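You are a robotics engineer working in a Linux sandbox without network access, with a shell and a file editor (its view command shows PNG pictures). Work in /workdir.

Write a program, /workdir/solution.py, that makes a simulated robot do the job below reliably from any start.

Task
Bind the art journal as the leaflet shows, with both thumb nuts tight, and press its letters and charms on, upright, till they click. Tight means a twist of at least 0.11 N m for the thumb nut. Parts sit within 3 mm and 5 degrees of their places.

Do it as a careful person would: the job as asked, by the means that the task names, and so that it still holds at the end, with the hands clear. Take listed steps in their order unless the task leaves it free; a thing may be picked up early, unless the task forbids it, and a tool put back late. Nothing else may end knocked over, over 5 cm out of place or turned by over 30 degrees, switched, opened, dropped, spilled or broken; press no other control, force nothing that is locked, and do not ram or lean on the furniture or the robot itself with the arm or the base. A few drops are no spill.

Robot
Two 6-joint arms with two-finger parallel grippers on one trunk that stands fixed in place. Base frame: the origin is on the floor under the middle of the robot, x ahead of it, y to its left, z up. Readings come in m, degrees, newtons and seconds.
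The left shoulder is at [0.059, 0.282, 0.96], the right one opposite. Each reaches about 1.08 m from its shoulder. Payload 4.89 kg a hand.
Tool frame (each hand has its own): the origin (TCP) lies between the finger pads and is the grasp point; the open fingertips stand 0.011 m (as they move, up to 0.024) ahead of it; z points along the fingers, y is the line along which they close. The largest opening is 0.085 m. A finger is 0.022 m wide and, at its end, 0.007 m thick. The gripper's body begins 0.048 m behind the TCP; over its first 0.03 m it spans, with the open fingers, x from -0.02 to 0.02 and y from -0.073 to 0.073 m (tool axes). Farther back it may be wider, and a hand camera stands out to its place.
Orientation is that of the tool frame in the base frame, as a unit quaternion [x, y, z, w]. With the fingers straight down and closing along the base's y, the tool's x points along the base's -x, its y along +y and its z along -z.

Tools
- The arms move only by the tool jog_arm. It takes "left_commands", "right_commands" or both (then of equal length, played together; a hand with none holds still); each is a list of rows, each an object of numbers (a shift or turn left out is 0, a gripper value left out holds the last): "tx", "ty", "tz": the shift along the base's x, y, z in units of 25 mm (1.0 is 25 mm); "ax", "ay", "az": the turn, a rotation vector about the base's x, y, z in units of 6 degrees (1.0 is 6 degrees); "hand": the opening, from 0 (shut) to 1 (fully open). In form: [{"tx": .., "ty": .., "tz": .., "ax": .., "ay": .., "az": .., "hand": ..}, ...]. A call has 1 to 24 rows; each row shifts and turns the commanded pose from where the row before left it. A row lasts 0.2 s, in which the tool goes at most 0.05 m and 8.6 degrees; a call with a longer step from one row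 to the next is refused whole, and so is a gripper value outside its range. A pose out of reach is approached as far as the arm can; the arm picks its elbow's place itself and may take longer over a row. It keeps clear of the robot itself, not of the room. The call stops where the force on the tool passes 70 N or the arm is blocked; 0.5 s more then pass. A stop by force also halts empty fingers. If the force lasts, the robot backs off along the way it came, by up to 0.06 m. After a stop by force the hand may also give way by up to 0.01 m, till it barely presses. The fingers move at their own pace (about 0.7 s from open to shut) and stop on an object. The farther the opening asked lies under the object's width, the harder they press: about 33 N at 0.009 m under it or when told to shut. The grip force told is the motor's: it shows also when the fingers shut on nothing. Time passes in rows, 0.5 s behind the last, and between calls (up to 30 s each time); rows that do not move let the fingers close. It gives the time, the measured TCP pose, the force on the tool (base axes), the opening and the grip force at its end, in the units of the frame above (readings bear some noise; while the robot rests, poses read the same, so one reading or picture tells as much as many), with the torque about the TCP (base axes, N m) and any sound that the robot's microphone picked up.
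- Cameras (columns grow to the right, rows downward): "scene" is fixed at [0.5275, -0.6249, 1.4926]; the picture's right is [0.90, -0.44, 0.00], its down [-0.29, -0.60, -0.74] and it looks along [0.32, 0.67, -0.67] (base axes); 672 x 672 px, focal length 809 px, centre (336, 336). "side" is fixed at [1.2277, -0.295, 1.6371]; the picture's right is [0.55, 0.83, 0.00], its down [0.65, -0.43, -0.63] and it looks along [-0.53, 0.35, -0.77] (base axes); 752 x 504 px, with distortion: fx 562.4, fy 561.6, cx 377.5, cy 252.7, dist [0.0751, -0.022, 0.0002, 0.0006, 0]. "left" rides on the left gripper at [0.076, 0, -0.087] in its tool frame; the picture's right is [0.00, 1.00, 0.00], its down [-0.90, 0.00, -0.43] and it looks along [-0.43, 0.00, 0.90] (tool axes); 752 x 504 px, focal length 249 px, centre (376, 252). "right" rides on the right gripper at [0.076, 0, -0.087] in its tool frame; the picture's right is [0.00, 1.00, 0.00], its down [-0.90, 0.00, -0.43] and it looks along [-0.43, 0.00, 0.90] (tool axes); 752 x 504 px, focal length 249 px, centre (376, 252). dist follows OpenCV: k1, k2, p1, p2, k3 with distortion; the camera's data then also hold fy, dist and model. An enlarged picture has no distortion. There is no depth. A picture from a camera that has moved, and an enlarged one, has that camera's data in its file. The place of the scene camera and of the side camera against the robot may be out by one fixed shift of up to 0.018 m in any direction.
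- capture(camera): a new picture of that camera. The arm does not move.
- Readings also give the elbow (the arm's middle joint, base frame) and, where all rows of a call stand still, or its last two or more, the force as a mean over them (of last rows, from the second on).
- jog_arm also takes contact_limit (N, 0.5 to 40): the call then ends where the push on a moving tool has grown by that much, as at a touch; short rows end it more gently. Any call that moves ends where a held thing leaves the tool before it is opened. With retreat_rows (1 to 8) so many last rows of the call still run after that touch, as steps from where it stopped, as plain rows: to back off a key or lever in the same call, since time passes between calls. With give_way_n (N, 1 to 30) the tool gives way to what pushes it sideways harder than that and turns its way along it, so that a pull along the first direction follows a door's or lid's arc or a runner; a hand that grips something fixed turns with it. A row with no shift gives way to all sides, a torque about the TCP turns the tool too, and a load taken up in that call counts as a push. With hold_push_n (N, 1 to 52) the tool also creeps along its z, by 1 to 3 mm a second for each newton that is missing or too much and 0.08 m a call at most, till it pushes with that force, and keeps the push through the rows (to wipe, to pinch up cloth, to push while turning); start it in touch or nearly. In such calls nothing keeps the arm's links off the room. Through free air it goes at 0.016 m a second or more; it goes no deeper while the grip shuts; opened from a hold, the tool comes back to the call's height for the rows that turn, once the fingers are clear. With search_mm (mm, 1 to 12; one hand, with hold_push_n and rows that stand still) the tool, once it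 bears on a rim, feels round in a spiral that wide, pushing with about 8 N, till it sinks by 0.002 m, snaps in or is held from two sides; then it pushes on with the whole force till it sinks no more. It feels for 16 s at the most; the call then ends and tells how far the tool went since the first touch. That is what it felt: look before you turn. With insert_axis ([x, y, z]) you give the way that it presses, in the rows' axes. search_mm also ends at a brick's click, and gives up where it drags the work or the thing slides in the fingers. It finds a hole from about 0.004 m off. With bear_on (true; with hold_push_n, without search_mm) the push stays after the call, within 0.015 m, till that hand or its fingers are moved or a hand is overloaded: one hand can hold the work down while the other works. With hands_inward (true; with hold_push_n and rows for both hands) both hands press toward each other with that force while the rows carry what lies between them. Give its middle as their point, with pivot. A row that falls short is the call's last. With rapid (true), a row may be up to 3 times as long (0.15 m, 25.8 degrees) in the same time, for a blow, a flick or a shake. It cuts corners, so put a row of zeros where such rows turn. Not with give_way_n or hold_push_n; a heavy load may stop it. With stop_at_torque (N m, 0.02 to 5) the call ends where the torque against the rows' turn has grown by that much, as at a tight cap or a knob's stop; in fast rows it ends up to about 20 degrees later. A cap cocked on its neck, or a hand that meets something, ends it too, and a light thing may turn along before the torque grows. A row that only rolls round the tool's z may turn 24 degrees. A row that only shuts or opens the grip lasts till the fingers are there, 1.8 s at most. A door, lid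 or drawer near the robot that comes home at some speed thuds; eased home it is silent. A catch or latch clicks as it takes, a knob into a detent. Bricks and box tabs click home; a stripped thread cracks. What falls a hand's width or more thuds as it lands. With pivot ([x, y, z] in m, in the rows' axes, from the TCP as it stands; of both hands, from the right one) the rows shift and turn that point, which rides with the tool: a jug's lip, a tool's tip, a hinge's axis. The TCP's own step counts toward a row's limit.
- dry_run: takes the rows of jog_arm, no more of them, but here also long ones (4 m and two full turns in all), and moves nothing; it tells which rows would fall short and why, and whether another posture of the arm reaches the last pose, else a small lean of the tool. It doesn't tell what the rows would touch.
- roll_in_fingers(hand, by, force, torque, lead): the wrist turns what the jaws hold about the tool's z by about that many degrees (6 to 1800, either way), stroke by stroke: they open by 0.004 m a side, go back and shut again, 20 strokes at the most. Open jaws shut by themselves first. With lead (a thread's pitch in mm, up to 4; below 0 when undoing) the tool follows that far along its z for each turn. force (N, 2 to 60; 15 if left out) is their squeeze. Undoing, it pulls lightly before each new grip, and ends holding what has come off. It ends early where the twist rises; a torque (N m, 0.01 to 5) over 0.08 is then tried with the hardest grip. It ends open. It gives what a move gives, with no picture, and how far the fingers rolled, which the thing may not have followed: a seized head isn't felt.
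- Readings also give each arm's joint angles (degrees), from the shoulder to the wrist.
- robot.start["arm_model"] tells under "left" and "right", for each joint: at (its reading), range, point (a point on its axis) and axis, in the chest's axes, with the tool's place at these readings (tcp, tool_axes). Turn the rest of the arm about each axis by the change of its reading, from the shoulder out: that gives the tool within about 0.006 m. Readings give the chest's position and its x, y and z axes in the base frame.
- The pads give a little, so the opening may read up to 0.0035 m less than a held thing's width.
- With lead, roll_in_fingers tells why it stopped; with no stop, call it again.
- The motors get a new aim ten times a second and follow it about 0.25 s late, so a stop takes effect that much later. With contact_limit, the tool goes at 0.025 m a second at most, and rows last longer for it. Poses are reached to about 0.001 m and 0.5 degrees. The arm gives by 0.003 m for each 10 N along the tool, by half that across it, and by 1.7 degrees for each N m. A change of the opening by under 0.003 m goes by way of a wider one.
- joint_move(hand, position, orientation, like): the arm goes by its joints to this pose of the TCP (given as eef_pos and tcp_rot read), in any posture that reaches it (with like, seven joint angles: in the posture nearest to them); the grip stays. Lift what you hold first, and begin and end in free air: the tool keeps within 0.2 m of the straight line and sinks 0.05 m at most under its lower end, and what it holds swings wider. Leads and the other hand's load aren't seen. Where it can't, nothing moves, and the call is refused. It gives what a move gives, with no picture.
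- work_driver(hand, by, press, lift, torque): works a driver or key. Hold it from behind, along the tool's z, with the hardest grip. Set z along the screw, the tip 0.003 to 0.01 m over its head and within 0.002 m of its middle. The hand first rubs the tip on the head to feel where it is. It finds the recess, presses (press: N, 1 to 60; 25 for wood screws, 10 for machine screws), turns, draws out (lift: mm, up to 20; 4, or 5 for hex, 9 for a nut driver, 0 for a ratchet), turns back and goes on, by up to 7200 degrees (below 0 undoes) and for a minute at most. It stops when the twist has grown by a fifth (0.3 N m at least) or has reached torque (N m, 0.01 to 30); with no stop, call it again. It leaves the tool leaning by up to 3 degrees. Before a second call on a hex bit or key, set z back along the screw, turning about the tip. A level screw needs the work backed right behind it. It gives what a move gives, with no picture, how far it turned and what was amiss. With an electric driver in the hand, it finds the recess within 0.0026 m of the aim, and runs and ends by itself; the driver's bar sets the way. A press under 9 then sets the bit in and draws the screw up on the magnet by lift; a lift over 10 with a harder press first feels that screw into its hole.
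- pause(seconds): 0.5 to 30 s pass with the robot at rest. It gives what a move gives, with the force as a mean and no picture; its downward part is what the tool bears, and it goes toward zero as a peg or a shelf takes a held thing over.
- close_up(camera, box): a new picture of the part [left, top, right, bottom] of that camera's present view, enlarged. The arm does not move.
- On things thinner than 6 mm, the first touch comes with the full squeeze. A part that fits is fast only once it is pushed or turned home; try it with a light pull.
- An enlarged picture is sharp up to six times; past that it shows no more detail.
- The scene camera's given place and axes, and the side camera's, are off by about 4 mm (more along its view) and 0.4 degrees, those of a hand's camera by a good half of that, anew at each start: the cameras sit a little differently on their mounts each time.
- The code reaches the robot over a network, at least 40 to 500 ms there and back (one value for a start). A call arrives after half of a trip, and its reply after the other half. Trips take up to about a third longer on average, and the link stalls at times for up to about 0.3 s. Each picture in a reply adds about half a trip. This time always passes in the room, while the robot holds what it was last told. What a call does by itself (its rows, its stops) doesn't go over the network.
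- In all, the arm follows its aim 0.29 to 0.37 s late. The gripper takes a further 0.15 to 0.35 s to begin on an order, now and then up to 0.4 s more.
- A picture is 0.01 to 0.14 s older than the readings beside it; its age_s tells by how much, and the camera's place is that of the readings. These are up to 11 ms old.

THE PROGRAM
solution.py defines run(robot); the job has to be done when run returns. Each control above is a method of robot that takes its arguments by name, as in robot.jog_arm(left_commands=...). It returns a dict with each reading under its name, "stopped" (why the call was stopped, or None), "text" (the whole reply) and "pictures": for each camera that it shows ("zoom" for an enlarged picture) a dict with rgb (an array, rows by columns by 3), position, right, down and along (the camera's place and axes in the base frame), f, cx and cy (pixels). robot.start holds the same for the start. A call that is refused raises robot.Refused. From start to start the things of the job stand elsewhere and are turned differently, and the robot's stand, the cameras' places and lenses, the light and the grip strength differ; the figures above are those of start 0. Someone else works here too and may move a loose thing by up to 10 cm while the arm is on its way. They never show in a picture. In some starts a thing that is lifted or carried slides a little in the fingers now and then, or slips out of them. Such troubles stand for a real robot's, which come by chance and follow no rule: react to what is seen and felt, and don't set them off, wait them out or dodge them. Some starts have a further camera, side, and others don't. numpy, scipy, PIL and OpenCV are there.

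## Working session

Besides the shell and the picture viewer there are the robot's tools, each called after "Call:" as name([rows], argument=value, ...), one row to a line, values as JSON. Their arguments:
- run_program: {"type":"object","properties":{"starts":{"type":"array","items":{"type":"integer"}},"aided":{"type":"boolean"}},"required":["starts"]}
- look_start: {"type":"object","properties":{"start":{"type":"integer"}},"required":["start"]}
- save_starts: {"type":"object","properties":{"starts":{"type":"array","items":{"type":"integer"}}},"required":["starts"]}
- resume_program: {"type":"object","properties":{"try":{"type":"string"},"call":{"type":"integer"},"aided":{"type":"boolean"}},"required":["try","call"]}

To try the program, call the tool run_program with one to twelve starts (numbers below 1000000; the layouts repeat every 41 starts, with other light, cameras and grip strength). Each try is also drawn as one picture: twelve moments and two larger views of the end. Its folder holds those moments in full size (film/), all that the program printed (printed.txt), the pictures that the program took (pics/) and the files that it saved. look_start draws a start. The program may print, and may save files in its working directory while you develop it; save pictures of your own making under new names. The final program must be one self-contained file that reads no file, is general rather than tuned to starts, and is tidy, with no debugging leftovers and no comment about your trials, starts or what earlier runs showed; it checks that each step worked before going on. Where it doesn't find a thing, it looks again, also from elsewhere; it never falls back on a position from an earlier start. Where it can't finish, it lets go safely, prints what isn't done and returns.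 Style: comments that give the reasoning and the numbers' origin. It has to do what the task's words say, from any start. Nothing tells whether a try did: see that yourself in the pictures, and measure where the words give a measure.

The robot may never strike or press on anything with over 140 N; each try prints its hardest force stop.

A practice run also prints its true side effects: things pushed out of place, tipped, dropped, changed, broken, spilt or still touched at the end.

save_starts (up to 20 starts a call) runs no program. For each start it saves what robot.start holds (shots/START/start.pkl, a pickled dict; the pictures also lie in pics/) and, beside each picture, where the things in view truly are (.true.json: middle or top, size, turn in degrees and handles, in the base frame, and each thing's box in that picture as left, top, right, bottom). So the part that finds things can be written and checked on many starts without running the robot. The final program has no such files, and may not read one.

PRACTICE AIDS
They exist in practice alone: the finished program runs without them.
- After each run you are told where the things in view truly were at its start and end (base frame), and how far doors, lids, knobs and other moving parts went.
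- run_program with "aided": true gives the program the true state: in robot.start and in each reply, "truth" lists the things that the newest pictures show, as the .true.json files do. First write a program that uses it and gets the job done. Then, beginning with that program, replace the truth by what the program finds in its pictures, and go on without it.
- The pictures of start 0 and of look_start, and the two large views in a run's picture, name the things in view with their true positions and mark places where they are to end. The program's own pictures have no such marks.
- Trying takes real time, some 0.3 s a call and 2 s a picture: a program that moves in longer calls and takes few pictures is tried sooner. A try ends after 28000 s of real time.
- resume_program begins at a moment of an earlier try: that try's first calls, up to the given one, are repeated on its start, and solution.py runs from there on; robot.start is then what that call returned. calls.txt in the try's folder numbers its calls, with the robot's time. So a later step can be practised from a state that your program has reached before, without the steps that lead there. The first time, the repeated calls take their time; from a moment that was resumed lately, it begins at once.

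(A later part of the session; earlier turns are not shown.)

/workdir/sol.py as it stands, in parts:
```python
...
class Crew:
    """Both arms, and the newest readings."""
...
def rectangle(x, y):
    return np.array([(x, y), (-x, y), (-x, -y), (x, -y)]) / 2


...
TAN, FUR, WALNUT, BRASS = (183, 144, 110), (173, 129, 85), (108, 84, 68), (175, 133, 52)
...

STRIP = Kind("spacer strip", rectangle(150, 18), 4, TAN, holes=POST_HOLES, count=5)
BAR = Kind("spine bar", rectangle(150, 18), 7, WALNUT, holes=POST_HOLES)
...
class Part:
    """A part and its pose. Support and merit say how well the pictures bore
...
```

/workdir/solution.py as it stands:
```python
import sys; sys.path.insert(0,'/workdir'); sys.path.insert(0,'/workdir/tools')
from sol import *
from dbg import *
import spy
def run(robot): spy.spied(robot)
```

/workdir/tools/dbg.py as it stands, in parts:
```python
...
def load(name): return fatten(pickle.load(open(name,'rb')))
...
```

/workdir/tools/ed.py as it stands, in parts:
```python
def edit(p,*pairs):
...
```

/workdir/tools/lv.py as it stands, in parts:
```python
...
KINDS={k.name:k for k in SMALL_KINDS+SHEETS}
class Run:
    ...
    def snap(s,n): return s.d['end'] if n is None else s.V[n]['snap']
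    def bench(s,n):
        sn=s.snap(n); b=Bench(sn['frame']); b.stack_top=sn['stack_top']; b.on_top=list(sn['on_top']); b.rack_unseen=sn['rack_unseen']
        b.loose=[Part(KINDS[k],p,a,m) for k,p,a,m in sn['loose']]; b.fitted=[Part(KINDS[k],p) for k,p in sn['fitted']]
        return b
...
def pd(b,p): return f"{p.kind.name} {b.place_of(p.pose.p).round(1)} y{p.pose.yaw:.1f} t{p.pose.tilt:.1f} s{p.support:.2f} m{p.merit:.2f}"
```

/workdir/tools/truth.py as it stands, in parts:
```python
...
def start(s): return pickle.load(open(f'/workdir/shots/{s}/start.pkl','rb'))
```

```bash
cd /workdir && awk '/===== g/{f=1} f' runs/018_start8/log.txt | cut -c1-165 | sed 's/ *| err.*//' | head -110
```

```text
  818.1 ===== g [] real 2298
  824.1 cover front cover [-0.6 -1.  68.1] y0.2 t0.3 s0.94 m0.44
  824.1 ===== press_ornament ['', 'letter D', -50, 10] real 2308
  824.1 pick letter D [ 15.5 214.8   4.7] y-0.1 t1.4 s0.83 m0.60
  827.8  confirm 82 letter D [ 15.6 215.1   4.7] y-0.3 t1.7 s0.84 m0.57
  835.1 picked l p[ 13.9 214.1  50.8] F[-0.8, 0.4, -0.3] T[0.02, -0.03, -0.02] w19.9/23.2
  839.1  load [83] moved 0.8 [ 0.7 -0.1 -0.2] [-0.   0.4  0. ] letter D [-51.1   9.1  85.3] y0.3 t0.6 s0.81 m0.49
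  844.7  aligned [-51.4   9.1  82.2] want [-50.7   8.8  82.1] yaw 0.1 tilt 0.6
  846.2  HEARD snap
  846.2 engaged [-50.3   8.8  75.3]
  849.9 ===== press_ornament ['', 'letter A', -50, -12] real 2397
  849.9 pick letter A [-55.9 214.9   4.9] y-36.4 t1.0 s0.86 m0.59
  853.9  confirm 84 letter A [-55.8 215.1   4.4] y-36.1 t1.2 s0.87 m0.56
  861.2 picked l p[-56.1 215.8  51.7] F[0.6, 0.0, -0.9] T[0.02, 0.01, 0.03] w21.7/22.9
  865.0  load [85] moved 4.6 [-0.9  0.2  4.3] [-0.3  1.1 -0.2] letter A [-50.7 -12.7  81.3] y0.6 t0.4 s0.88 m0.27
  869.0  load [86, 87] moved 1.6 [ 0.8 -0.1 -1.2] [0.2 0.4 0.1] letter A [-50.8 -13.3  82.6] y0.7 t0.9 s0.78 m0.44
  872.3  aligned [-50.8 -13.1  81.3] want [-50.6 -13.2  82. ] yaw -0.0 tilt 0.3
  873.9  HEARD snap
  873.9 engaged [-50.8 -12.9  74.2]
  877.4 ===== press_ornament ['', 'letter D', -50, -34] real 2466
  877.4 pick letter D [-95.8  39.9   5.3] y106.4 t2.6 s0.82 m0.49
  884.4  confirm 88 letter D [-95.6  39.7   5.4] y104.7 t2.4 s0.75 m0.51
  891.7 picked l p[-101.    38.2   51.8] F[-0.3, -0.4, 0.8] T[-0.01, -0.01, -0.04] w21.9/23.0
  897.0  load [89] moved 0.3 [-0.   0.2  0.2] [-0.   0.2 -0. ] letter D [-50.4 -35.6  84.3] y0.1 t0.6 s0.64 m0.53
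  899.4  aligned [-50.1 -35.7  82.4] want [-50.5 -35.2  81.9] yaw 0.4 tilt 0.1
  900.8  touch l p[-50.4 -30.3 103. ] F[1.0, 0.3, 0.1] T[0.01, -0.03, 0.01] w21.9/22.7 short [ 0.1 -0.1 -6.5]
  902.2  load [90] moved 0.2 [-0.   0.   0.1] [ 0.   0.2 -0. ] letter D [-50.2 -35.8  84.8] y0.6 t0.3 s0.71 m0.52
  907.6  aligned [-49.9 -34.5  82.1] want [-50.5 -35.2  81.9] yaw -0.2 tilt 0.4
  909.0  touch l p[-50.  -29.4 102.9] F[-0.2, 0.5, 1.3] T[0.02, 0.01, -0.02] w21.9/22.8 short [ 0.   0.3 -6.6]
  913.6  load [91, 92] moved 0.8 [ 0.4 -0.1 -0.5] [-0.4 -0.5  0.2] letter D [-50.  -34.3  85.4] y-0.2 t0.3 s0.70 m0.58
  918.4  aligned [-51.  -35.   82.7] want [-50.5 -35.2  81.9] yaw 0.1 tilt 0.4
  919.7  touch l p[-50.9 -30.1 104. ] F[0.3, -0.4, 0.7] T[-0.01, -0.03, -0.01] w21.9/22.7 short [-0.1 -0.1 -7.5]
  924.1  aligned [-50.  -35.8  82.4] want [-49.5 -35.2  81.9] yaw 0.1 tilt 0.4
  925.5  touch l p[-50.3 -31.1 103.2] F[0.8, 0.9, 1.5] T[0.05, -0.01, 0.02] w21.9/23.3 short [ 0.3  0.1 -7. ]
  928.4  aligned [-52.  -34.9  82.8] want [-51.5 -35.2  81.9] yaw 0.1 tilt 0.4
  930.0  touch l p[-51.5 -30.1 102.7] F[0.9, 0.9, 2.6] T[0.05, -0.03, 0.03] w21.9/22.9 short [-0.6  0.  -6.1]
  932.9  aligned [-50.4 -34.4  82.6] want [-50.5 -34.2  81.9] yaw 0.2 tilt 0.4
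  934.2  touch l p[-50.9 -29.7 102.9] F[1.1, -0.3, 1.5] T[0.02, 0.01, 0.04] w21.9/22.4 short [ 0.4  0.1 -6.6]
  937.1  aligned [-50.5 -36.5  81.3] want [-50.5 -36.2  81.9] yaw 0.2 tilt 0.5
  938.7  touch l p[-50.3 -31.7 100.3] F[-0.1, 0.1, 2.5] T[-0.03, 0.0, -0.01] w21.9/22.8 short [-0.3  0.  -5.2]
  941.5  load [93, 94] moved 0.1 [-0.  0. -0.] [-0.  -0.1  0. ] letter D [-50.  -36.6  84.2] y0.3 t0.4 s0.66 m0.60
  948.0  aligned [-51.3 -35.5  82.1] want [-50.5 -35.2  81.9] yaw 0.1 tilt 0.4
  949.5  touch l p[-50.7 -30.4 100.6] F[0.3, -0.5, 1.2] T[-0.06, -0.04, 0.01] w21.9/22.8 short [-0.8 -0.3 -4.8]
  952.5  aligned [-49.3 -34.6  82.2] want [-49.5 -34.2  81.9] yaw 0.1 tilt 0.4
  954.1  touch l p[-49.7 -30.  100.8] F[0.0, 0.3, 2.1] T[0.02, 0.01, 0.01] w21.9/22.6 short [ 0.2  0.2 -4.9]
  957.0  aligned [-51.1 -35.6  82.2] want [-51.5 -36.2  81.9] yaw 0.1 tilt 0.4
  958.7  touch l p[-51.1 -31.2 100.5] F[-0.5, 0.0, 1.9] T[0.0, 0.0, 0.0] w21.9/22.6 short [-0.2  0.4 -4.6]
  961.6  aligned [-49.3 -35.8  82.1] want [-49.5 -36.2  81.9] yaw 0.1 tilt 0.4
  963.2  touch l p[-49.1 -31.  100.7] F[0.3, 0.2, 1.3] T[-0.01, -0.04, -0.02] w21.9/23.3 short [-0.4  0.  -4.9]
  966.1  aligned [-51.1 -34.6  82.8] want [-51.5 -34.2  81.9] yaw 0.1 tilt 0.4
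  967.4  touch l p[-51.3 -29.6 103.2] F[-0.3, -0.2, 0.4] T[-0.02, 0.02, 0.0] w21.9/22.7 short [ 0.  -0.2 -6.7]
  970.3  aligned [-48.2 -35.   81.5] want [-48.5 -35.2  81.9] yaw 0.1 tilt 0.4
  971.9  touch l p[-47.6 -30.9 100.7] F[0.5, 0.3, 1.1] T[-0.02, -0.05, 0.01] w21.9/23.2 short [-0.8  0.7 -5.5]
  974.8  aligned [-52.2 -35.   83.2] want [-52.5 -35.2  81.9] yaw 0.1 tilt 0.4
  976.4  touch l p[-52.3 -30.8 100.5] F[0.1, -0.4, 1.4] T[0.02, -0.04, -0.03] w21.9/22.8 short [-0.1  0.6 -3.6]
  977.7  MISHAP the letter D does not go on [-50.5 -35.2  84.9] view 94 l p[-52.2 -30.4 105.7] F[-0.1, -0.4, -0.1] T[0.0, 0.0, -0.02] w21.9/22.0 r p[ -54.2 -206.5  1
  977.7 set_down letter D
  985.2  touch l p[-35.3 160.3  27.1] F[0.0, -0.3, 1.4] T[0.04, 0.05, -0.02] w21.9/23.3 short [ 0.4 -0.3 -3.4]
  988.7 set at [-30. 160.   5.] l p[-39.3 160.5  72.2] F[-0.4, 0.2, 0.2] T[0.01, -0.03, 0.0] w32.3/0.1 lean 5
 1000.9 stock views [95, 96, 97] missing []
 1000.9     letter D [-30.2 161.4   4.5] y88.3 t2.2 s0.76 m0.26
 1000.9     heart charm [-102.2  137.8    4.2] y-150.4 t2.3 s0.73 m0.46
 1000.9     books charm [ 21.  -86.1   4.1] y60.7 t1.4 s0.77 m0.45
 1013.4 stock views [98, 99, 100] missing []
 1013.4 pick letter D [-30.4 160.7   4.2] y90.0 t1.0 s0.77 m0.50
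 1018.5  confirm 101 letter D [-30.  160.4   4.5] y90.1 t0.8 s0.82 m0.62
 1025.8 picked l p[-29.3 160.5  50.4] F[0.3, 0.1, 0.3] T[0.0, -0.03, -0.03] w21.9/22.9
 1030.9  load [102] moved 0.2 [0.  0.1 0. ] [-0.   0.7  0. ] letter D [-50.4 -35.7  84.2] y0.4 t1.1 s0.72 m0.54
 1033.3  aligned [-51.1 -35.2  82.2] want [-50.5 -35.2  81.9] yaw -0.3 tilt 0.2
 1035.0  touch l p[-50.6 -35.8  99. ] F[1.5, 0.7, 2.3] T[-0.01, 0.02, -0.03] w21.9/22.8 short [-0.6  0.  -4. ]
 1036.4  load [103] moved 1.5 [-0.5  0.   1.1] [ 0.   1.3 -0.1] letter D [-50.9 -35.7  83. ] y-0.0 t1.5 s0.78 m0.52
 1038.8  aligned [-50.4 -34.8  83.3] want [-50.5 -35.2  81.9] yaw -0.3 tilt 0.3
 1040.4 engaged [-50.6 -34.6  75.1]
 1042.5 HEARD snap
 1042.5 push 6 True l p[-50.4 -34.7  95.1] F[-0.1, 0.4, 10.4] T[0.07, 0.01, 0.02] w21.9/22.3 yaw -90
 1046.9 ===== press_ornament ['', 'books charm', 54, -31] real 3100
 1046.9 pick books charm [ 21.  -86.1   4.1] y60.7 t1.4 s0.77 m0.45 -> l D c20 yaw61 lean5 o36 in[ 0.   0.  21.9]
 1055.5  confirm 104 books charm [ 20.8 -86.3   4.2] y60.7 t0.7 s0.55 m0.43
 1062.7 picked l p[ 19.4 -88.8  50.6] F[-0.6, 0.2, -0.5] T[-0.01, 0.01, -0.03] w26.1/22.9
 1067.9  load [105] moved 1.3 [-1.   0.6 -0.4] [ 0.8 -0.2  0.4] books charm [ 55.4 -31.5  85.4] y-0.0 t0.1 s0.89 m0.47
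 1072.0  aligned [ 53.8 -32.3  82.3] want [ 53.5 -31.8  82.1] yaw -0.1 tilt 0.1
 1073.5 engaged [ 54.1 -32.4  75.3]
 1075.7 HEARD snap
 1075.7 push 6 True l p[ 50.3 -32.8  93.8] F[-1.6, -0.6, 8.8] T[-0.01, 0.02, 0.01] w26.1/23.0 yaw 1
 1079.7 ===== press_ornament ['', 'heart charm', 54, 8] real 3191
 1079.7 pick heart charm [-101.9  137.     4.6] y-150.7 t0.5 s0.87 m0.62 -> l D c5 yaw-15 lean0 o32 in[ 0.   0.  21.1]
 1083.7  confirm 106 heart charm [-101.5  137.1    4.5] y-151.1 t0.7 s0.85 m0.60
 1091.0 picked l p[-101.9  136.7   51.3] F[0.3, -0.4, -0.5] T[0.0, 0.0, -0.01] w22.0/22.6
 1098.9  load [107] moved 5.1 [ 1.8  0.6 -3.6] [-4.7 -1.1 -1.8] heart charm [54.3  4.9 89.6] y1.7 t4.8 s0.62 m0.50
 1103.3  load [108, 109] moved 0.4 [-0.1  0.   0.1] [ 0.3 -0.8  0.1] heart charm [54.2  5.1 89.3] y1.7 t4.9 s0.59 m0.56
 1108.2  aligned [53.5  7.1 81.9] want [53.3  7.2 82.3] yaw 0.5 tilt 0.4
 1109.8  touch l p[51.7  7.3 97.1] F[-0.4, -0.1, 2.7] T[0.0, -0.01, 0.02] w22.0/23.0 short [-0.2  0.4 -4.7]
 1111.1  load [110] moved 0.1 [ 0. -0.  0.] [0.  0.1 0. ] heart charm [53.6  6.9 84.4] y0.7 t0.4 s0.62 m0.43
 1113.7  aligned [53.6  6.8 82.7] want [53.3  7.2 82.3] yaw -0.0 tilt 0.4
 1115.4  touch l p[51.8  7.1 97. ] F[-0.9, 0.3, 2.3] T[-0.01, 0.04, 0.02] w22.0/22.4 short [-0.2  0.3 -3.8]
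 1118.2  load [111, 112] moved 1.1 [ 0.6  0.  -0.7] [0.2 0.7 0.1] heart charm [54.   6.3 85.3] y0.1 t0.8 s0.57 m0.48
 1121.5  aligned [53.3  7.2 82. ] want [53.3  7.2 82.3] yaw -0.2 tilt 0.1
 1123.0  HEARD snap
 1123.0  touch l p[51.3  7.8 96.7] F[1.1, -0.8, 0.7] T[-0.12, 0.04, 0.0] w22.0/22.6 short [-0.1  0.5 -4.9]
 1123.0 engaged [53.4  6.7 78.9]
 1126.4 ===== press_ornament ['', 'bear charm', 4, -12] real 3356
 1126.4 pick bear charm [ 73.5 215.1   4.5] y0.2 t0.4 s0.87 m0.46 -> l D c2 yaw0 lean0 o50 in[ 0.   0.  19.4]
 1135.7  confirm 113 bear charm [ 73.4 214.9   4.1] y0.2 t0.9 s0.70 m0.51
 1143.7 picked l p[ 74.  214.6  49.2] F[-0.7, 0.3, 0.2] T[-0.03, -0.02, 0.03] w40.0/23.1
 1147.7  load [114] moved 0.6 [-0.5  0.2 -0. ] [ 0.1 -0.6  0. ] bear charm [  3.7 -13.6  85. ] y0.2 t0.8 s0.64 m0.48
 1153.3  aligned [  3.5 -13.3  82. ] want [  3.4 -13.   82.1] yaw -0.0 tilt 0.3
 1154.9  touch l p[  4.3 -13.8  98.2] F[-0.1, 0.9, 0.5] T[0.01, 0.04, -0.01] w40.0/22.7 short [-0.6  0.2 -3.9]
 1156.3  load [115] moved 0.3 [-0.2  0.1  0.2] [ 0. -0.  0.] bear charm [  4.3 -13.3  84.3] y0.2 t0.3 s0.59 m0.50
 1160.3  aligned [  3.3 -12.6  82.3] want [  3.4 -13.   82.1] yaw -0.0 tilt 0.3
 1162.0  touch l p[  3.9 -12.8  98.1] F[0.1, -0.2, 0.4] T[-0.01, 0.04, 0.04] w40.0/22.5 short [-0.6 -0.2 -3.3]
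```

```bash
cd /workdir && python3 - <<'E'
import sys; sys.path.insert(0,'tools')
from lv import *
r=Run('018_start7')
for n in (80,81,94):
  print(n)
  for t in r.V[n]['truth']: print(t['name'],t['size'],t['centre'],t.get('foot_top_z'),t.get('tilt'))
print(r.d['end']['frame'].p)
E
```

```text
80
pink journal page [0.108, 0.15, 0.006] [0.706, -0.04, 0.826] [0.823, 0.829] 0
spacer strip [0.018, 0.15, 0.004] [0.708, 0.004, 0.834] [0.832, 0.836] 0
yellow journal page [0.108, 0.15, 0.006] [0.706, -0.04, 0.832] [0.829, 0.836] 0
spacer strip [0.018, 0.15, 0.004] [0.708, 0.004, 0.853] [0.85, 0.855] 0
green journal page [0.108, 0.15, 0.006] [0.707, -0.04, 0.839] [0.835, 0.842] 0
spacer strip [0.018, 0.15, 0.004] [0.708, 0.004, 0.827] [0.825, 0.829] 0
blue journal page [0.108, 0.15, 0.006] [0.706, -0.04, 0.845] [0.842, 0.848] 0
spacer strip [0.018, 0.15, 0.004] [0.708, 0.004, 0.84] [0.838, 0.842] 0
purple journal page [0.108, 0.15, 0.006] [0.707, -0.04, 0.852] [0.848, 0.855] 0
spacer strip [0.018, 0.15, 0.004] [0.708, 0.004, 0.846] [0.844, 0.848] 0
front cover [0.108, 0.15, 0.008] [0.707, -0.04, 0.859] [0.854, 0.863] 0
spine bar [0.018, 0.15, 0.007] [0.707, 0.004, 0.862] [0.858, 0.866] 0
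thumb nut [0.019, 0.019, 0.012] [0.668, 0.004, 0.871] [0.865, 0.877] 0
thumb nut [0.019, 0.019, 0.012] [0.748, 0.004, 0.875] [0.869, 0.881] 0
letter tile [0.02, 0.022, 0.01] [0.631, 0.11, 0.794] [0.789, 0.799] 0
letter tile [0.02, 0.022, 0.01] [0.68, 0.12, 0.794] [0.789, 0.799] 0
81
pink journal page [0.108, 0.15, 0.006] [0.706, -0.04, 0.826] [0.823, 0.829] 0
spacer strip [0.018, 0.15, 0.004] [0.708, 0.004, 0.834] [0.832, 0.836] 0
yellow journal page [0.108, 0.15, 0.006] [0.706, -0.04, 0.832] [0.829, 0.836] 0
spacer strip [0.018, 0.15, 0.004] [0.708, 0.004, 0.853] [0.85, 0.855] 0
green journal page [0.108, 0.15, 0.006] [0.707, -0.04, 0.839] [0.835, 0.842] 0
spacer strip [0.018, 0.15, 0.004] [0.708, 0.004, 0.827] [0.825, 0.829] 0
blue journal page [0.108, 0.15, 0.006] [0.706, -0.04, 0.845] [0.842, 0.848] 0
spacer strip [0.018, 0.15, 0.004] [0.708, 0.004, 0.84] [0.838, 0.842] 0
purple journal page [0.108, 0.15, 0.006] [0.707, -0.04, 0.852] [0.848, 0.855] 0
spacer strip [0.018, 0.15, 0.004] [0.708, 0.004, 0.846] [0.844, 0.848] 0
front cover [0.108, 0.15, 0.008] [0.707, -0.04, 0.859] [0.854, 0.863] 0
spine bar [0.018, 0.15, 0.007] [0.707, 0.004, 0.862] [0.858, 0.866] 0
thumb nut [0.019, 0.019, 0.012] [0.668, 0.004, 0.871] [0.865, 0.877] 0
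thumb nut [0.019, 0.019, 0.012] [0.748, 0.004, 0.875] [0.869, 0.881] 0
letter tile [0.02, 0.022, 0.01] [0.631, 0.11, 0.794] [0.789, 0.799] 0
letter tile [0.02, 0.022, 0.01] [0.68, 0.12, 0.794] [0.789, 0.799] 0
94
pink journal page [0.108, 0.15, 0.006] [0.707, -0.04, 0.826] [0.823, 0.829] 0
spacer strip [0.018, 0.15, 0.004] [0.708, 0.004, 0.834] [0.832, 0.836] 0
yellow journal page [0.108, 0.15, 0.006] [0.707, -0.04, 0.832] [0.829, 0.836] 0
spacer strip [0.018, 0.15, 0.004] [0.708, 0.004, 0.853] [0.85, 0.855] 0
green journal page [0.108, 0.15, 0.006] [0.707, -0.04, 0.839] [0.835, 0.842] 0
spacer strip [0.018, 0.15, 0.004] [0.708, 0.004, 0.827] [0.825, 0.829] 0
blue journal page [0.108, 0.15, 0.006] [0.707, -0.04, 0.845] [0.842, 0.848] 0
spacer strip [0.018, 0.15, 0.004] [0.708, 0.004, 0.84] [0.838, 0.842] 0
purple journal page [0.108, 0.15, 0.006] [0.707, -0.04, 0.852] [0.848, 0.855] 0
spacer strip [0.018, 0.15, 0.004] [0.708, 0.003, 0.846] [0.844, 0.848] 0
front cover [0.108, 0.15, 0.008] [0.707, -0.04, 0.859] [0.854, 0.863] 0
spine bar [0.018, 0.15, 0.007] [0.708, 0.004, 0.862] [0.858, 0.866] 0
thumb nut [0.019, 0.019, 0.012] [0.668, 0.004, 0.871] [0.865, 0.877] 0
thumb nut [0.019, 0.019, 0.012] [0.748, 0.004, 0.875] [0.869, 0.881] 0
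letter tile [0.02, 0.022, 0.01] [0.657, -0.03, 0.864] [0.859, 0.869] 0
letter tile [0.02, 0.022, 0.01] [0.657, -0.052, 0.864] [0.859, 0.869] 0
[ 0.70802974 -0.0400248   0.78866172]
```

```bash
cd /workdir && grep -B4 -A8 "slipped\|left the tool" runs/018_start8/log.txt | cut -c1-230 | head -40; grep -c MISHAP runs/018_start*/log.txt; grep -h MISHAP runs/018_start[478]/log.txt | cut -c1-100; grep -h "STOP\|HEARD" runs/018_*/log.txt | cut -c9-120 | sed 's/[0-9]\+/N/g' | sort | uniq -c; ls runs/015_start4 runs/016_start4; grep -n -i -B3 -A3 "left the\|slip" runs/015_start4/log.txt runs/016_start4*/log.txt | cut -c1-260 | head -40
```

```text
  129.9 pick spacer strip [-35.  176.2   2. ] y150.9 t0.0 s0.95 m0.85 | err[-0.   0.2 -0.1] ty151 tt0 -> l D c4 yaw-29 lean0 o28 in[ 0.   0.  22.7]
  137.4  confirm 26 spacer strip [-34.9 176.    1.9] y150.9 t0.1 s0.98 m0.65 | err[ 0.   0.  -0.2] ty151 tt0
  144.7 picked l p[-34.7 175.8  49.1] F[0.4, -0.2, 0.2] T[0.02, 0.01, 0.0] w18.0/22.4
  147.1  HEARD thud
  147.1  STOP stopped in row 8 (left hand): the held thing left the tool; the commanded pose is now the measured one
  147.1  MISHAP the spacer strip slipped out of the fingers [-13.1  91.6 102.1] view 26 l p[-13.2  91.5 124.7] F[-0.6, 0.1, 0.4] T[-0.06, -0.09, -0.01] w0.1/16.9 r p[-228.8 -509.   271.8] F[-1.2, 1.1, 0.4] T[-0.09, -0.05, -0.01] w
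  156.2 stock views [27, 28, 29] missing []
  156.2     letter D [ 14.8 214.7   6.2] y-0.5 t1.9 s0.80 m0.45 | err[70.8 -0.4  1.1] ty-37 tt0
  156.2     letter A [-56.  214.7   5.8] y-36.5 t1.2 s0.85 m0.48 | err[ 0.  -0.3  0.7] ty-37 tt0
  156.2     spacer strip [-28.8  77.    2. ] y174.8 t0.0 s0.86 m0.74 | err[ 0.1  0.  -0.1] ty-5 tt180
  156.2 pick spacer strip [ 42.1 325.2  10. ] y90.0 t0.0 s0.90 m0.72 | err[ 0.2  0.2 -0.1] ty90 tt0 -> l D c9 yaw90 lean0 o28 in[ 0.   0.  21.2]
  161.5  confirm 30 spacer strip [ 41.9 325.5   9.7] y90.0 t0.0 s0.95 m0.58 | err[-0.1  0.4 -0.4] ty90 tt0
  169.0 picked l p[ 41.5 325.4  55.6] F[0.1, -0.4, -0.8] T[0.01, -0.03, 0.0] w18.1/22.1
  173.5  load [31] moved 0.7 [ 0.5  0.1 -0.1] [-0.  -0.2 -0.1] spacer strip [-0.4 43.7 91.6] y0.3 t0.3 s0.84 m0.55 | err[ 0.5 -0.3 -0.5] ty0 tt1
runs/018_start19/log.txt:1
runs/018_start4/log.txt:8
runs/018_start7/log.txt:2
runs/018_start8/log.txt:2
  682.1  MISHAP the letter A is not where it was seen [ 27.  -74.5   5. ] view 70 l p[ 27.2 -80.8  6
  702.2  MISHAP the letter A is not where it was seen [ 26.8 -74.2   5.1] view 74 l p[ 28.1 -79.1  6
  722.3  MISHAP the letter A is not where it was seen [ 26.6 -74.6   5.3] view 78 l p[ 27.9 -80.5  6
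  742.3  MISHAP the letter A is not where it was seen [ 26.8 -74.4   4.9] view 82 l p[ 27.9 -80.1  7
  762.0  MISHAP the letter A is not where it was seen [ 26.9 -74.5   5.3] view 86 l p[ 27.6 -79.8  6
  782.1  MISHAP the letter A is not where it was seen [ 26.9 -74.3   5. ] view 90 l p[ 28.  -79.3  6
  802.4  MISHAP the letter A is not where it was seen [ 27.2 -74.2   4.4] view 94 l p[ 28.4 -80.8  6
  822.5  MISHAP the letter A is not where it was seen [ 26.8 -74.5   5.6] view 98 l p[ 28.  -79.8  6
  434.2  MISHAP the spacer strip is not where it was seen [ 85.5 326.7   6.8] view 58 l p[ 73.4 327.
  537.5  MISHAP the jaws did not shut on the thumb nut as they should [-33.1 215.4   6.3] view 71 l 
  147.1  MISHAP the spacer strip slipped out of the fingers [-13.1  91.6 102.1] view 26 l p[-13.2  9
  977.7  MISHAP the letter D does not go on [-50.5 -35.2  84.9] view 94 l p[-52.2 -30.4 105.7] F[-0.
      9  HEARD snap
      1  HEARD thud
      1  STOP stopped in row N (left hand): the held thing left the tool; the commanded pose is now the measured one
      4 HEARD snap
      3 STOP stopped in row N (left hand): the torque grew by the amount asked; the commanded pose is now the measured 
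      3 STOP stopped in row N (left hand): the torque grew by the amount asked; the commanded pose is now the measured o
runs/015_start4:
V.pkl
calls.txt
film
film.png
log.txt
pics
printed.txt
solution.py

runs/016_start4:
V.pkl
calls.txt
film
film.png
log.txt
pics
printed.txt
solution.py
runs/015_start4/log.txt-1------ pink page
runs/015_start4/log.txt-2-taken t 33.9 p [ 636.7 -188.7  899.6] F [-0.6, -0.4, -0.3] T [0.01, 0.03, 0.0] w 0.0064 38.9  {}
runs/015_start4/log.txt:3:hover t 36.7 p [636.6 -70.2 966.7] F [-0.4, 0.5, -0.1] T [-0.01, 0.0, 0.0] w 0.0 32.5 stopped in row 11 (right hand): the held thing left the tool; the commanded pose is now th {}
runs/015_start4/log.txt-4-look t 40.0 p [ 741.3  -13.9 1070.5] F [-0.1, 0.9, 0.8] T [0.01, -0.03, -0.02] w 0.0855 0.0  {}
runs/015_start4/log.txt-5-fit [ 0.06  1.03 -0.5   0.01  0.19  0.39] 0.15534237027168274 [ 0.36  0.27  0.56 12.75 13.67  7.01]
runs/015_start4/log.txt-6-aligned [array([-39.68,  44.31,  89.34]), array([40.31, 44.06, 89.26])]
```

```bash
cd /workdir && awk '/===== g/{f=1} f' runs/018_start8/log.txt | cut -c1-165 | sed 's/ *| err.*//' | tail -n +111 | head -20; awk '/===== g/{f=1} f' runs/018_start4/log.txt | cut -c1-175 | head -32
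```

```text
 1166.8  load [116, 117] moved 1.1 [ 0.5  0.  -0.7] [ 0.   0.6 -0.1] bear charm [  3.3 -12.4  85.1] y0.2 t0.5 s0.61 m0.54
 1170.1  aligned [  4.  -13.4  81.8] want [  3.4 -13.   82.1] yaw 0.0 tilt 0.4
 1171.8  touch l p[  4.  -14.2  98.1] F[-0.3, -0.2, 1.5] T[0.0, -0.01, -0.01] w40.0/22.5 short [ 0.3  0.3 -4.5]
 1174.6  aligned [  4.6 -13.2  82. ] want [  4.4 -13.   82.1] yaw 0.0 tilt 0.5
 1176.3  touch l p[  4.8 -13.6  98.1] F[0.2, 0.4, 0.9] T[-0.01, 0.01, 0.01] w40.0/22.5 short [ 0.1 -0.1 -4.3]
 1179.2  aligned [  2.7 -13.5  81.6] want [  2.4 -13.   82.1] yaw 0.0 tilt 0.4
 1180.8  touch l p[  3.2 -13.9  97.9] F[-0.1, -0.3, 0.8] T[-0.02, -0.02, -0.03] w40.0/23.0 short [-0.2 -0.1 -4.5]
 1185.2  aligned [  4.  -11.4  82.2] want [  3.4 -12.   82.1] yaw 0.0 tilt 0.4
 1186.9  touch l p[  4.4 -12.   98.1] F[-0.5, -0.5, 2.0] T[0.01, 0.02, 0.04] w40.0/22.6 short [-0.1  0.1 -4.1]
 1192.9  aligned [  3.1 -13.5  82. ] want [  3.4 -14.   82.1] yaw 0.0 tilt 0.4
 1194.5  touch l p[  3.4 -14.1  98. ] F[-0.6, -0.4, 1.6] T[0.0, 0.05, -0.01] w40.0/22.7 short [ 0.   0.1 -4.2]
 1197.4  load [118, 119] moved 0.2 [ 0.  -0.   0.1] [0.4 0.2 0.1] bear charm [  3.1 -13.4  85.1] y0.1 t0.1 s0.62 m0.55
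 1200.7  aligned [  3.  -13.3  82.1] want [  3.4 -13.   82.1] yaw -0.1 tilt 0.1
 1202.3  touch l p[  3.4 -14.1  98. ] F[0.1, -0.3, 1.8] T[0.01, -0.01, 0.01] w40.0/22.6 short [-0.1  0.3 -4.1]
 1208.2  aligned [  4.2 -12.7  82. ] want [  4.4 -12.   82.1] yaw -0.1 tilt 0.5
 1209.9  touch l p[  4.4 -13.4  98.1] F[0.8, -0.2, 1.2] T[0.01, 0.0, -0.01] w40.0/22.4 short [ 0.   0.1 -4.3]
 1212.8  aligned [  2.6 -13.9  83.3] want [  2.4 -14.   82.1] yaw -0.1 tilt 0.5
 1214.4  touch l p[  2.9 -14.7  98.1] F[-0.2, 0.8, 0.9] T[0.03, 0.0, 0.0] w40.0/22.5 short [-0.1  0.2 -3. ]
 1217.3  aligned [  4.7 -13.7  81.7] want [  4.4 -14.   82.1] yaw -0.1 tilt 0.5
 1218.9  touch l p[  5.  -14.3  98.2] F[0.0, -0.4, 1.6] T[0.01, 0.03, 0.04] w40.0/22.9 short [-0.1  0.  -4.7]
  652.8 ===== g [] real 1700
  657.1 cover front cover [-0.9  0.2 66.8] y-0.7 t0.4 s0.96 m0.47 | err[ 0.2  0.3 -4.3] ty-1 tt2
  657.1 ===== press_ornament ['', 'letter D', -50, 10] real 1709
  657.1 pick letter D [-73.1 -97.5   5. ] y9.9 t0.0 s0.90 m0.52 | err[-0.1 -0.3 -0.1] ty10 tt0 -> l D c9 yaw-80 lean0 o32 in[ 0.  0. 21.]
  661.1  confirm 68 letter D [-72.7 -97.8   5.1] y10.2 t0.3 s0.80 m0.47 | err[ 0.3 -0.6 -0. ] ty10 tt0
  668.0 picked l p[-72.2 -97.5  50.5] F[1.0, 0.1, -0.1] T[0.0, 0.01, 0.04] w22.0/39.3
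  670.4  load [69] moved 0.6 [ 0.3  0.2 -0.3] [-0.1 -1.3  0.1] letter D [-51.   10.   83.6] y-0.7 t0.6 s0.79 m0.51 | err[ 0.1 -0.9  0.5] ty-1 tt1
  672.5  aligned [-50.9  11.1  80.4] want [-50.8  10.8  80.6] yaw 0.0 tilt 0.6
  674.0  HEARD snap
  674.0  touch l p[-51.5  10.1  96.3] F[0.7, 0.0, 0.2] T[-0.07, 0.05, 0.0] w22.0/39.7 short [ 0.1  0.6 -3.1]
  674.0 engaged [-51.1  10.4  75.5]
  677.0 ===== press_ornament ['', 'letter A', -50, -12] real 1761
  677.0 pick letter A [ 27.  -74.5   5. ] y-131.0 t0.0 s0.94 m0.50 | err[ 0.   0.6 -0.1] ty229 tt0 -> l restage c117 yaw-86 lean5 o40 in[-0.   0.  19.9]
  682.1  MISHAP the letter A is not where it was seen [ 27.  -74.5   5. ] view 70 l p[ 27.2 -80.8  69.6] F[0.3, 0.3, 0.4] T[-0.01, 0.01, 0.0] w39.8/0.0 r p[-227.4 -510.4  270.
  692.6 stock views [71, 72, 73] missing []
  692.6 pick letter A [ 26.8 -74.2   5.1] y-130.4 t1.5 s0.89 m0.49 | err[-0.3  0.9 -0. ] ty229 tt0 -> l restage c117 yaw-85 lean5 o40 in[ 0.   0.  19.6]
  702.2  MISHAP the letter A is not where it was seen [ 26.8 -74.2   5.1] view 74 l p[ 28.1 -79.1  68.6] F[-0.1, -0.1, -0.5] T[0.02, -0.02, -0.01] w40.0/0.0 r p[-227.4 -510.5 
  712.7 stock views [75, 76, 77] missing []
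  712.7 pick letter A [ 26.6 -74.6   5.3] y-130.5 t2.1 s0.93 m0.49 | err[-0.4  0.5  0.1] ty229 tt0 -> l restage c117 yaw-86 lean5 o40 in[ 0.   0.  19.5]
  722.3  MISHAP the letter A is not where it was seen [ 26.6 -74.6   5.3] view 78 l p[ 27.9 -80.5  68.9] F[-0.6, 0.2, 0.4] T[0.01, 0.03, 0.0] w40.1/0.1 r p[-227.5 -510.6  270.
  732.8 stock views [79, 80, 81] missing []
  732.8 pick letter A [ 26.8 -74.4   4.9] y-130.8 t2.0 s0.91 m0.50 | err[-0.2  0.7 -0.2] ty229 tt0 -> l restage c117 yaw-86 lean5 o40 in[ 0.  0. 20.]
  742.3  MISHAP the letter A is not where it was seen [ 26.8 -74.4   4.9] view 82 l p[ 27.9 -80.1  70.3] F[1.0, -0.8, 0.0] T[-0.01, 0.04, 0.0] w40.1/0.0 r p[-227.5 -510.5  270
  752.6 stock views [83, 84, 85] missing []
  752.6 pick letter A [ 26.9 -74.5   5.3] y-131.1 t1.1 s0.89 m0.50 | err[-0.1  0.6  0.2] ty229 tt0 -> l restage c117 yaw-86 lean5 o40 in[ 0.   0.  19.7]
  762.0  MISHAP the letter A is not where it was seen [ 26.9 -74.5   5.3] view 86 l p[ 27.6 -79.8  68.7] F[-0.2, 0.5, 0.5] T[-0.01, 0.0, -0.03] w39.8/0.0 r p[-227.5 -510.5  27
  772.4 stock views [87, 88, 89] missing []
  772.4 pick letter A [ 26.9 -74.3   5. ] y-130.6 t1.4 s0.93 m0.50 | err[-0.2  0.8 -0.1] ty229 tt0 -> l restage c117 yaw-86 lean5 o40 in[ 0.   0.  19.8]
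  782.1  MISHAP the letter A is not where it was seen [ 26.9 -74.3   5. ] view 90 l p[ 28.  -79.3  69.5] F[0.2, -0.6, 0.6] T[0.02, 0.01, -0.05] w39.6/0.0 r p[-227.5 -510.6  27
  792.6 stock views [91, 92, 93] missing []
  792.6 pick letter A [ 27.2 -74.2   4.4] y-131.0 t1.2 s0.90 m0.49 | err[ 0.1  0.9 -0.8] ty229 tt0 -> l restage c117 yaw-86 lean5 o40 in[-0.   0.  20.2]
  802.4  MISHAP the letter A is not where it was seen [ 27.2 -74.2   4.4] view 94 l p[ 28.4 -80.8  69.1] F[0.3, -0.4, 0.0] T[0.01, 0.03, -0.01] w40.6/0.1 r p[-227.5 -510.6  27
```

```bash
cd /workdir && tail -4 runs/018_start8/log.txt | cut -c1-150; head -3 runs/018_start8/calls.txt | cut -c1-200; grep -n " 57[5-9]\.[0-9]\| 58[0-2]\.[0-9]" runs/018_start8/calls.txt | cut -c1-160; cat tools/fake.py; cat tools/build.py; python3 - <<'E'
import sys; sys.path.insert(0,'tools')
from lv import *
r=Run('018_start8')
for n in range(69,74): print(n,r.V[n]['t'])
b=r.bench(72)
for p in b.loose: print(pd(b,p))
print([p.kind.name for p in b.fitted], b.stack_top)
E
```

```text
 1221.8  aligned [  3.  -11.4  81.9] want [  2.4 -12.   82.1] yaw -0.1 tilt 0.5
 1223.4  HEARD snap
 1223.4 engaged [  2.9 -11.3  74.5]
 1233.2 END real 3658 cpu 92
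1 2.0 s jog_arm
2 4.2 s jog_arm
3 4.5 s close_up
284:284 577.0 s jog_arm
285:285 578.1 s jog_arm
286:286 581.7 s jog_arm
import sys,time,os,pickle; sys.path[:0]=['/workdir','/workdir/tools']
from sol import *; from dbg import *; import truth, sol
class R:
    def __init__(s,st): s.start=st
def crew(s): return Crew(R(truth.start(s%41)))
KINDS={k.name:k for k in SMALL_KINDS+SHEETS}
def world(s):
    V=load(f'/workdir/runs/014_start{s}/V.pkl'); b=Bench(V['frame']); f=f'/tmp/w{s}.pkl'
    if os.path.exists(f):
        b.rack_unseen=False; b.loose=[Part(KINDS[n],*r) for n,*r in pickle.load(open(f,'rb'))]
    else:
        read_rack(b,V['rack']); take_stock(b,V['survey'])
        pickle.dump([(p.kind.name,p.pose,p.support,p.merit) for p in b.loose],open(f,'wb'))
    return crew(s),b
def seats(b,k):
    if k.long: return [b.level(0,44,76,y) for y in (0,180)]
    if k is NUT: return [b.level(40,44,89.5,y) for y in range(0,360,30)]
    return [b.level(x,y,73) for kk,x,y in ORNAMENTS if kk is k][:1]
def desc(b,g):
    if g is None: return 'NONE'
    l,y=lean_and_yaw(g.tool.R)
    return f"{g.arm.name[0]} {'D' if g.direct else 'restage'} c{g.cost:.0f} yaw{y:.0f} lean{np.degrees(np.linalg.norm(l)):.0f} o{g.opening*1000:.0f} in{(g.load.pose.p*1000).round(1)}"
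def pdesc(b,p): return f"{p.kind.name} {b.place_of(p.pose.p).round(1)} y{p.pose.yaw:.0f} t{p.pose.tilt:.0f} s{p.support:.2f} m{p.merit:.2f}"
import sys,glob
src=[open(f).read().rstrip('\n') for f in sorted(glob.glob('/workdir/src/*.py'))]
text='\n\n\n'.join(src)+'\n'
open('/workdir/sol.py','w').write(text)
if len(sys.argv)>1:
    text="import sys; sys.path.insert(0,'/workdir'); sys.path.insert(0,'/workdir/tools')\nfrom sol import *\nfrom dbg import *\n"+open(sys.argv[1]).read()
open('/workdir/solution.py','w').write(text)
69 563.1
70 563.1
71 569.4
72 584.2
73 594.5
books charm [ 20.7 -85.8   5. ] y60.7 t0.0 s0.76 m0.46
letter D [-95.8  39.9   5.3] y106.4 t2.6 s0.82 m0.49
heart charm [-101.8  136.9    5.4] y-151.0 t0.7 s0.89 m0.67
thumb nut [ 68.9 143.2   6.2] y6.0 t2.1 s0.86 m0.59
letter D [ 15.5 214.8   4.7] y-0.1 t1.4 s0.83 m0.60
letter A [-55.9 214.9   4.9] y-36.4 t1.0 s0.86 m0.59
bear charm [ 73.4 214.9   4.8] y-1.2 t0.4 s0.86 m0.52
thumb nut [-118.9  259.3   -3.7] y51.3 t3.9 s0.73 m0.64
['pink page', 'spacer strip', 'yellow page', 'spacer strip', 'green page', 'spacer strip', 'blue page', 'spacer strip', 'purple page', 'spacer strip', 'front cover', 'spine bar'] 68.0
```

```bash
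cd /workdir
cat > tools/res.py <<'E'
"""rebuild crew and bench in a resumed run"""
import sol, spy, pickle, lv, numpy as np
from sol import *
def resumed(robot,run,n,start):
    st=pickle.load(open(f'/workdir/shots/{start%41}/start.pkl','rb'))
    if 'arm_model' not in robot.start: robot.start['arm_model']=st['arm_model']
    crew=sol.Crew(robot); r=lv.Run(run); bench=r.bench(n); sn=r.snap(n)
    for a in (crew.left,crew.right):
        a.mount=sn['mounts'][a.name]
        if a.name in sn['loads']: k,p=sn['loads'][a.name]; a.load=Part(lv.KINDS[k],p)
    spy.S['bench']=bench
    return crew,bench
E
python3 - <<'E'
import sys; sys.path.insert(0,'/workdir/tools')
from ed import edit
edit('src/45_kinds.py',('rectangle(150, 18), 4, TAN','rectangle(150, 18), 4.4, TAN'))
E
cat tools/ed.py; cat tools/dbg.py | head -30
```

```text
def edit(p,*pairs):
    p='/workdir/'+p; s=open(p).read()
    for a,b in pairs:
        if isinstance(a,tuple):
            i=s.index(a[0]); j=s.index(a[1],i) if a[1] else len(s); s=s[:i]+b+s[j:]
        else:
            assert a in s,(p,a); s=s.replace(a,b)
    open(p,'w').write(s)
import pickle,numpy as np,cv2,time,os
np.set_printoptions(suppress=True,linewidth=200,precision=2)
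def log(*a):
    with open('log.txt','a') as f: print(*a,file=f)
def state(arm,tag=''):
    r=arm.crew.readings
    log(tag,'t',r['time_s'],'p',arm.pose.p*1000,'F',arm.reading('contact_force'),'T',arm.reading('wrist_torque'),'w',arm.opening,arm.reading('gripper_force'),(r['stopped'] or '')[:90],{k:v for k,v in r.items() if not k.startswith(('left','right','chest','time','text','stopped','pictures','truth'))})
def save(name,o): pickle.dump(o,open(name,'wb'))
def load(name): return fatten(pickle.load(open(name,'rb')))
def fatten(o):
    if isinstance(o,dict): [fatten(v) for v in o.values()]
    elif isinstance(o,(list,tuple)): [fatten(v) for v in o]
    elif hasattr(o,'rgb'):
        o.smooth=cv2.GaussianBlur(o.rgb,(0,0),.7)
        if not hasattr(o,'hands'): o.hands=[(o.tool,o.opening)]
    return o
def ortho(v,frame,xr,yr,res,grid=None):
    """picture as seen from above in frame: up=+x, left=+y; ranges in mm"""
    from sol import sample
    xs=np.arange(xr[1],xr[0],-res)-res/2; ys=np.arange(yr[1],yr[0],-res)-res/2
    P=np.stack([*np.meshgrid(xs,ys,indexing='ij'),np.zeros((len(xs),len(ys)))],-1)*1e-3
    px=v.project(frame(P)); im=sample(v.rgb,px)[...,::-1].copy(); im[~v.holds(px)]=0
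    if grid:
        o=im.copy()
        for x in range(int(np.ceil(xr[0]/grid)*grid),int(xr[1]),grid):
            r=int((xr[1]-x)/res); cv2.line(o,(0,r),(im.shape[1],r),(255,0,255),1)
        for y in range(int(np.ceil(yr[0]/grid)*grid),int(yr[1]),grid):
            c=int((yr[1]-y)/res); cv2.line(o,(c,0),(c,im.shape[0]),(255,0,255),1)
        im=cv2.addWeighted(im,.7,o,.3,0)
        for x in range(int(np.ceil(xr[0]/grid)*grid),int(xr[1]),grid): cv2.putText(im,str(x),(0,int((xr[1]-x)/res)+4),0,.4,(0,0,255),1)
```

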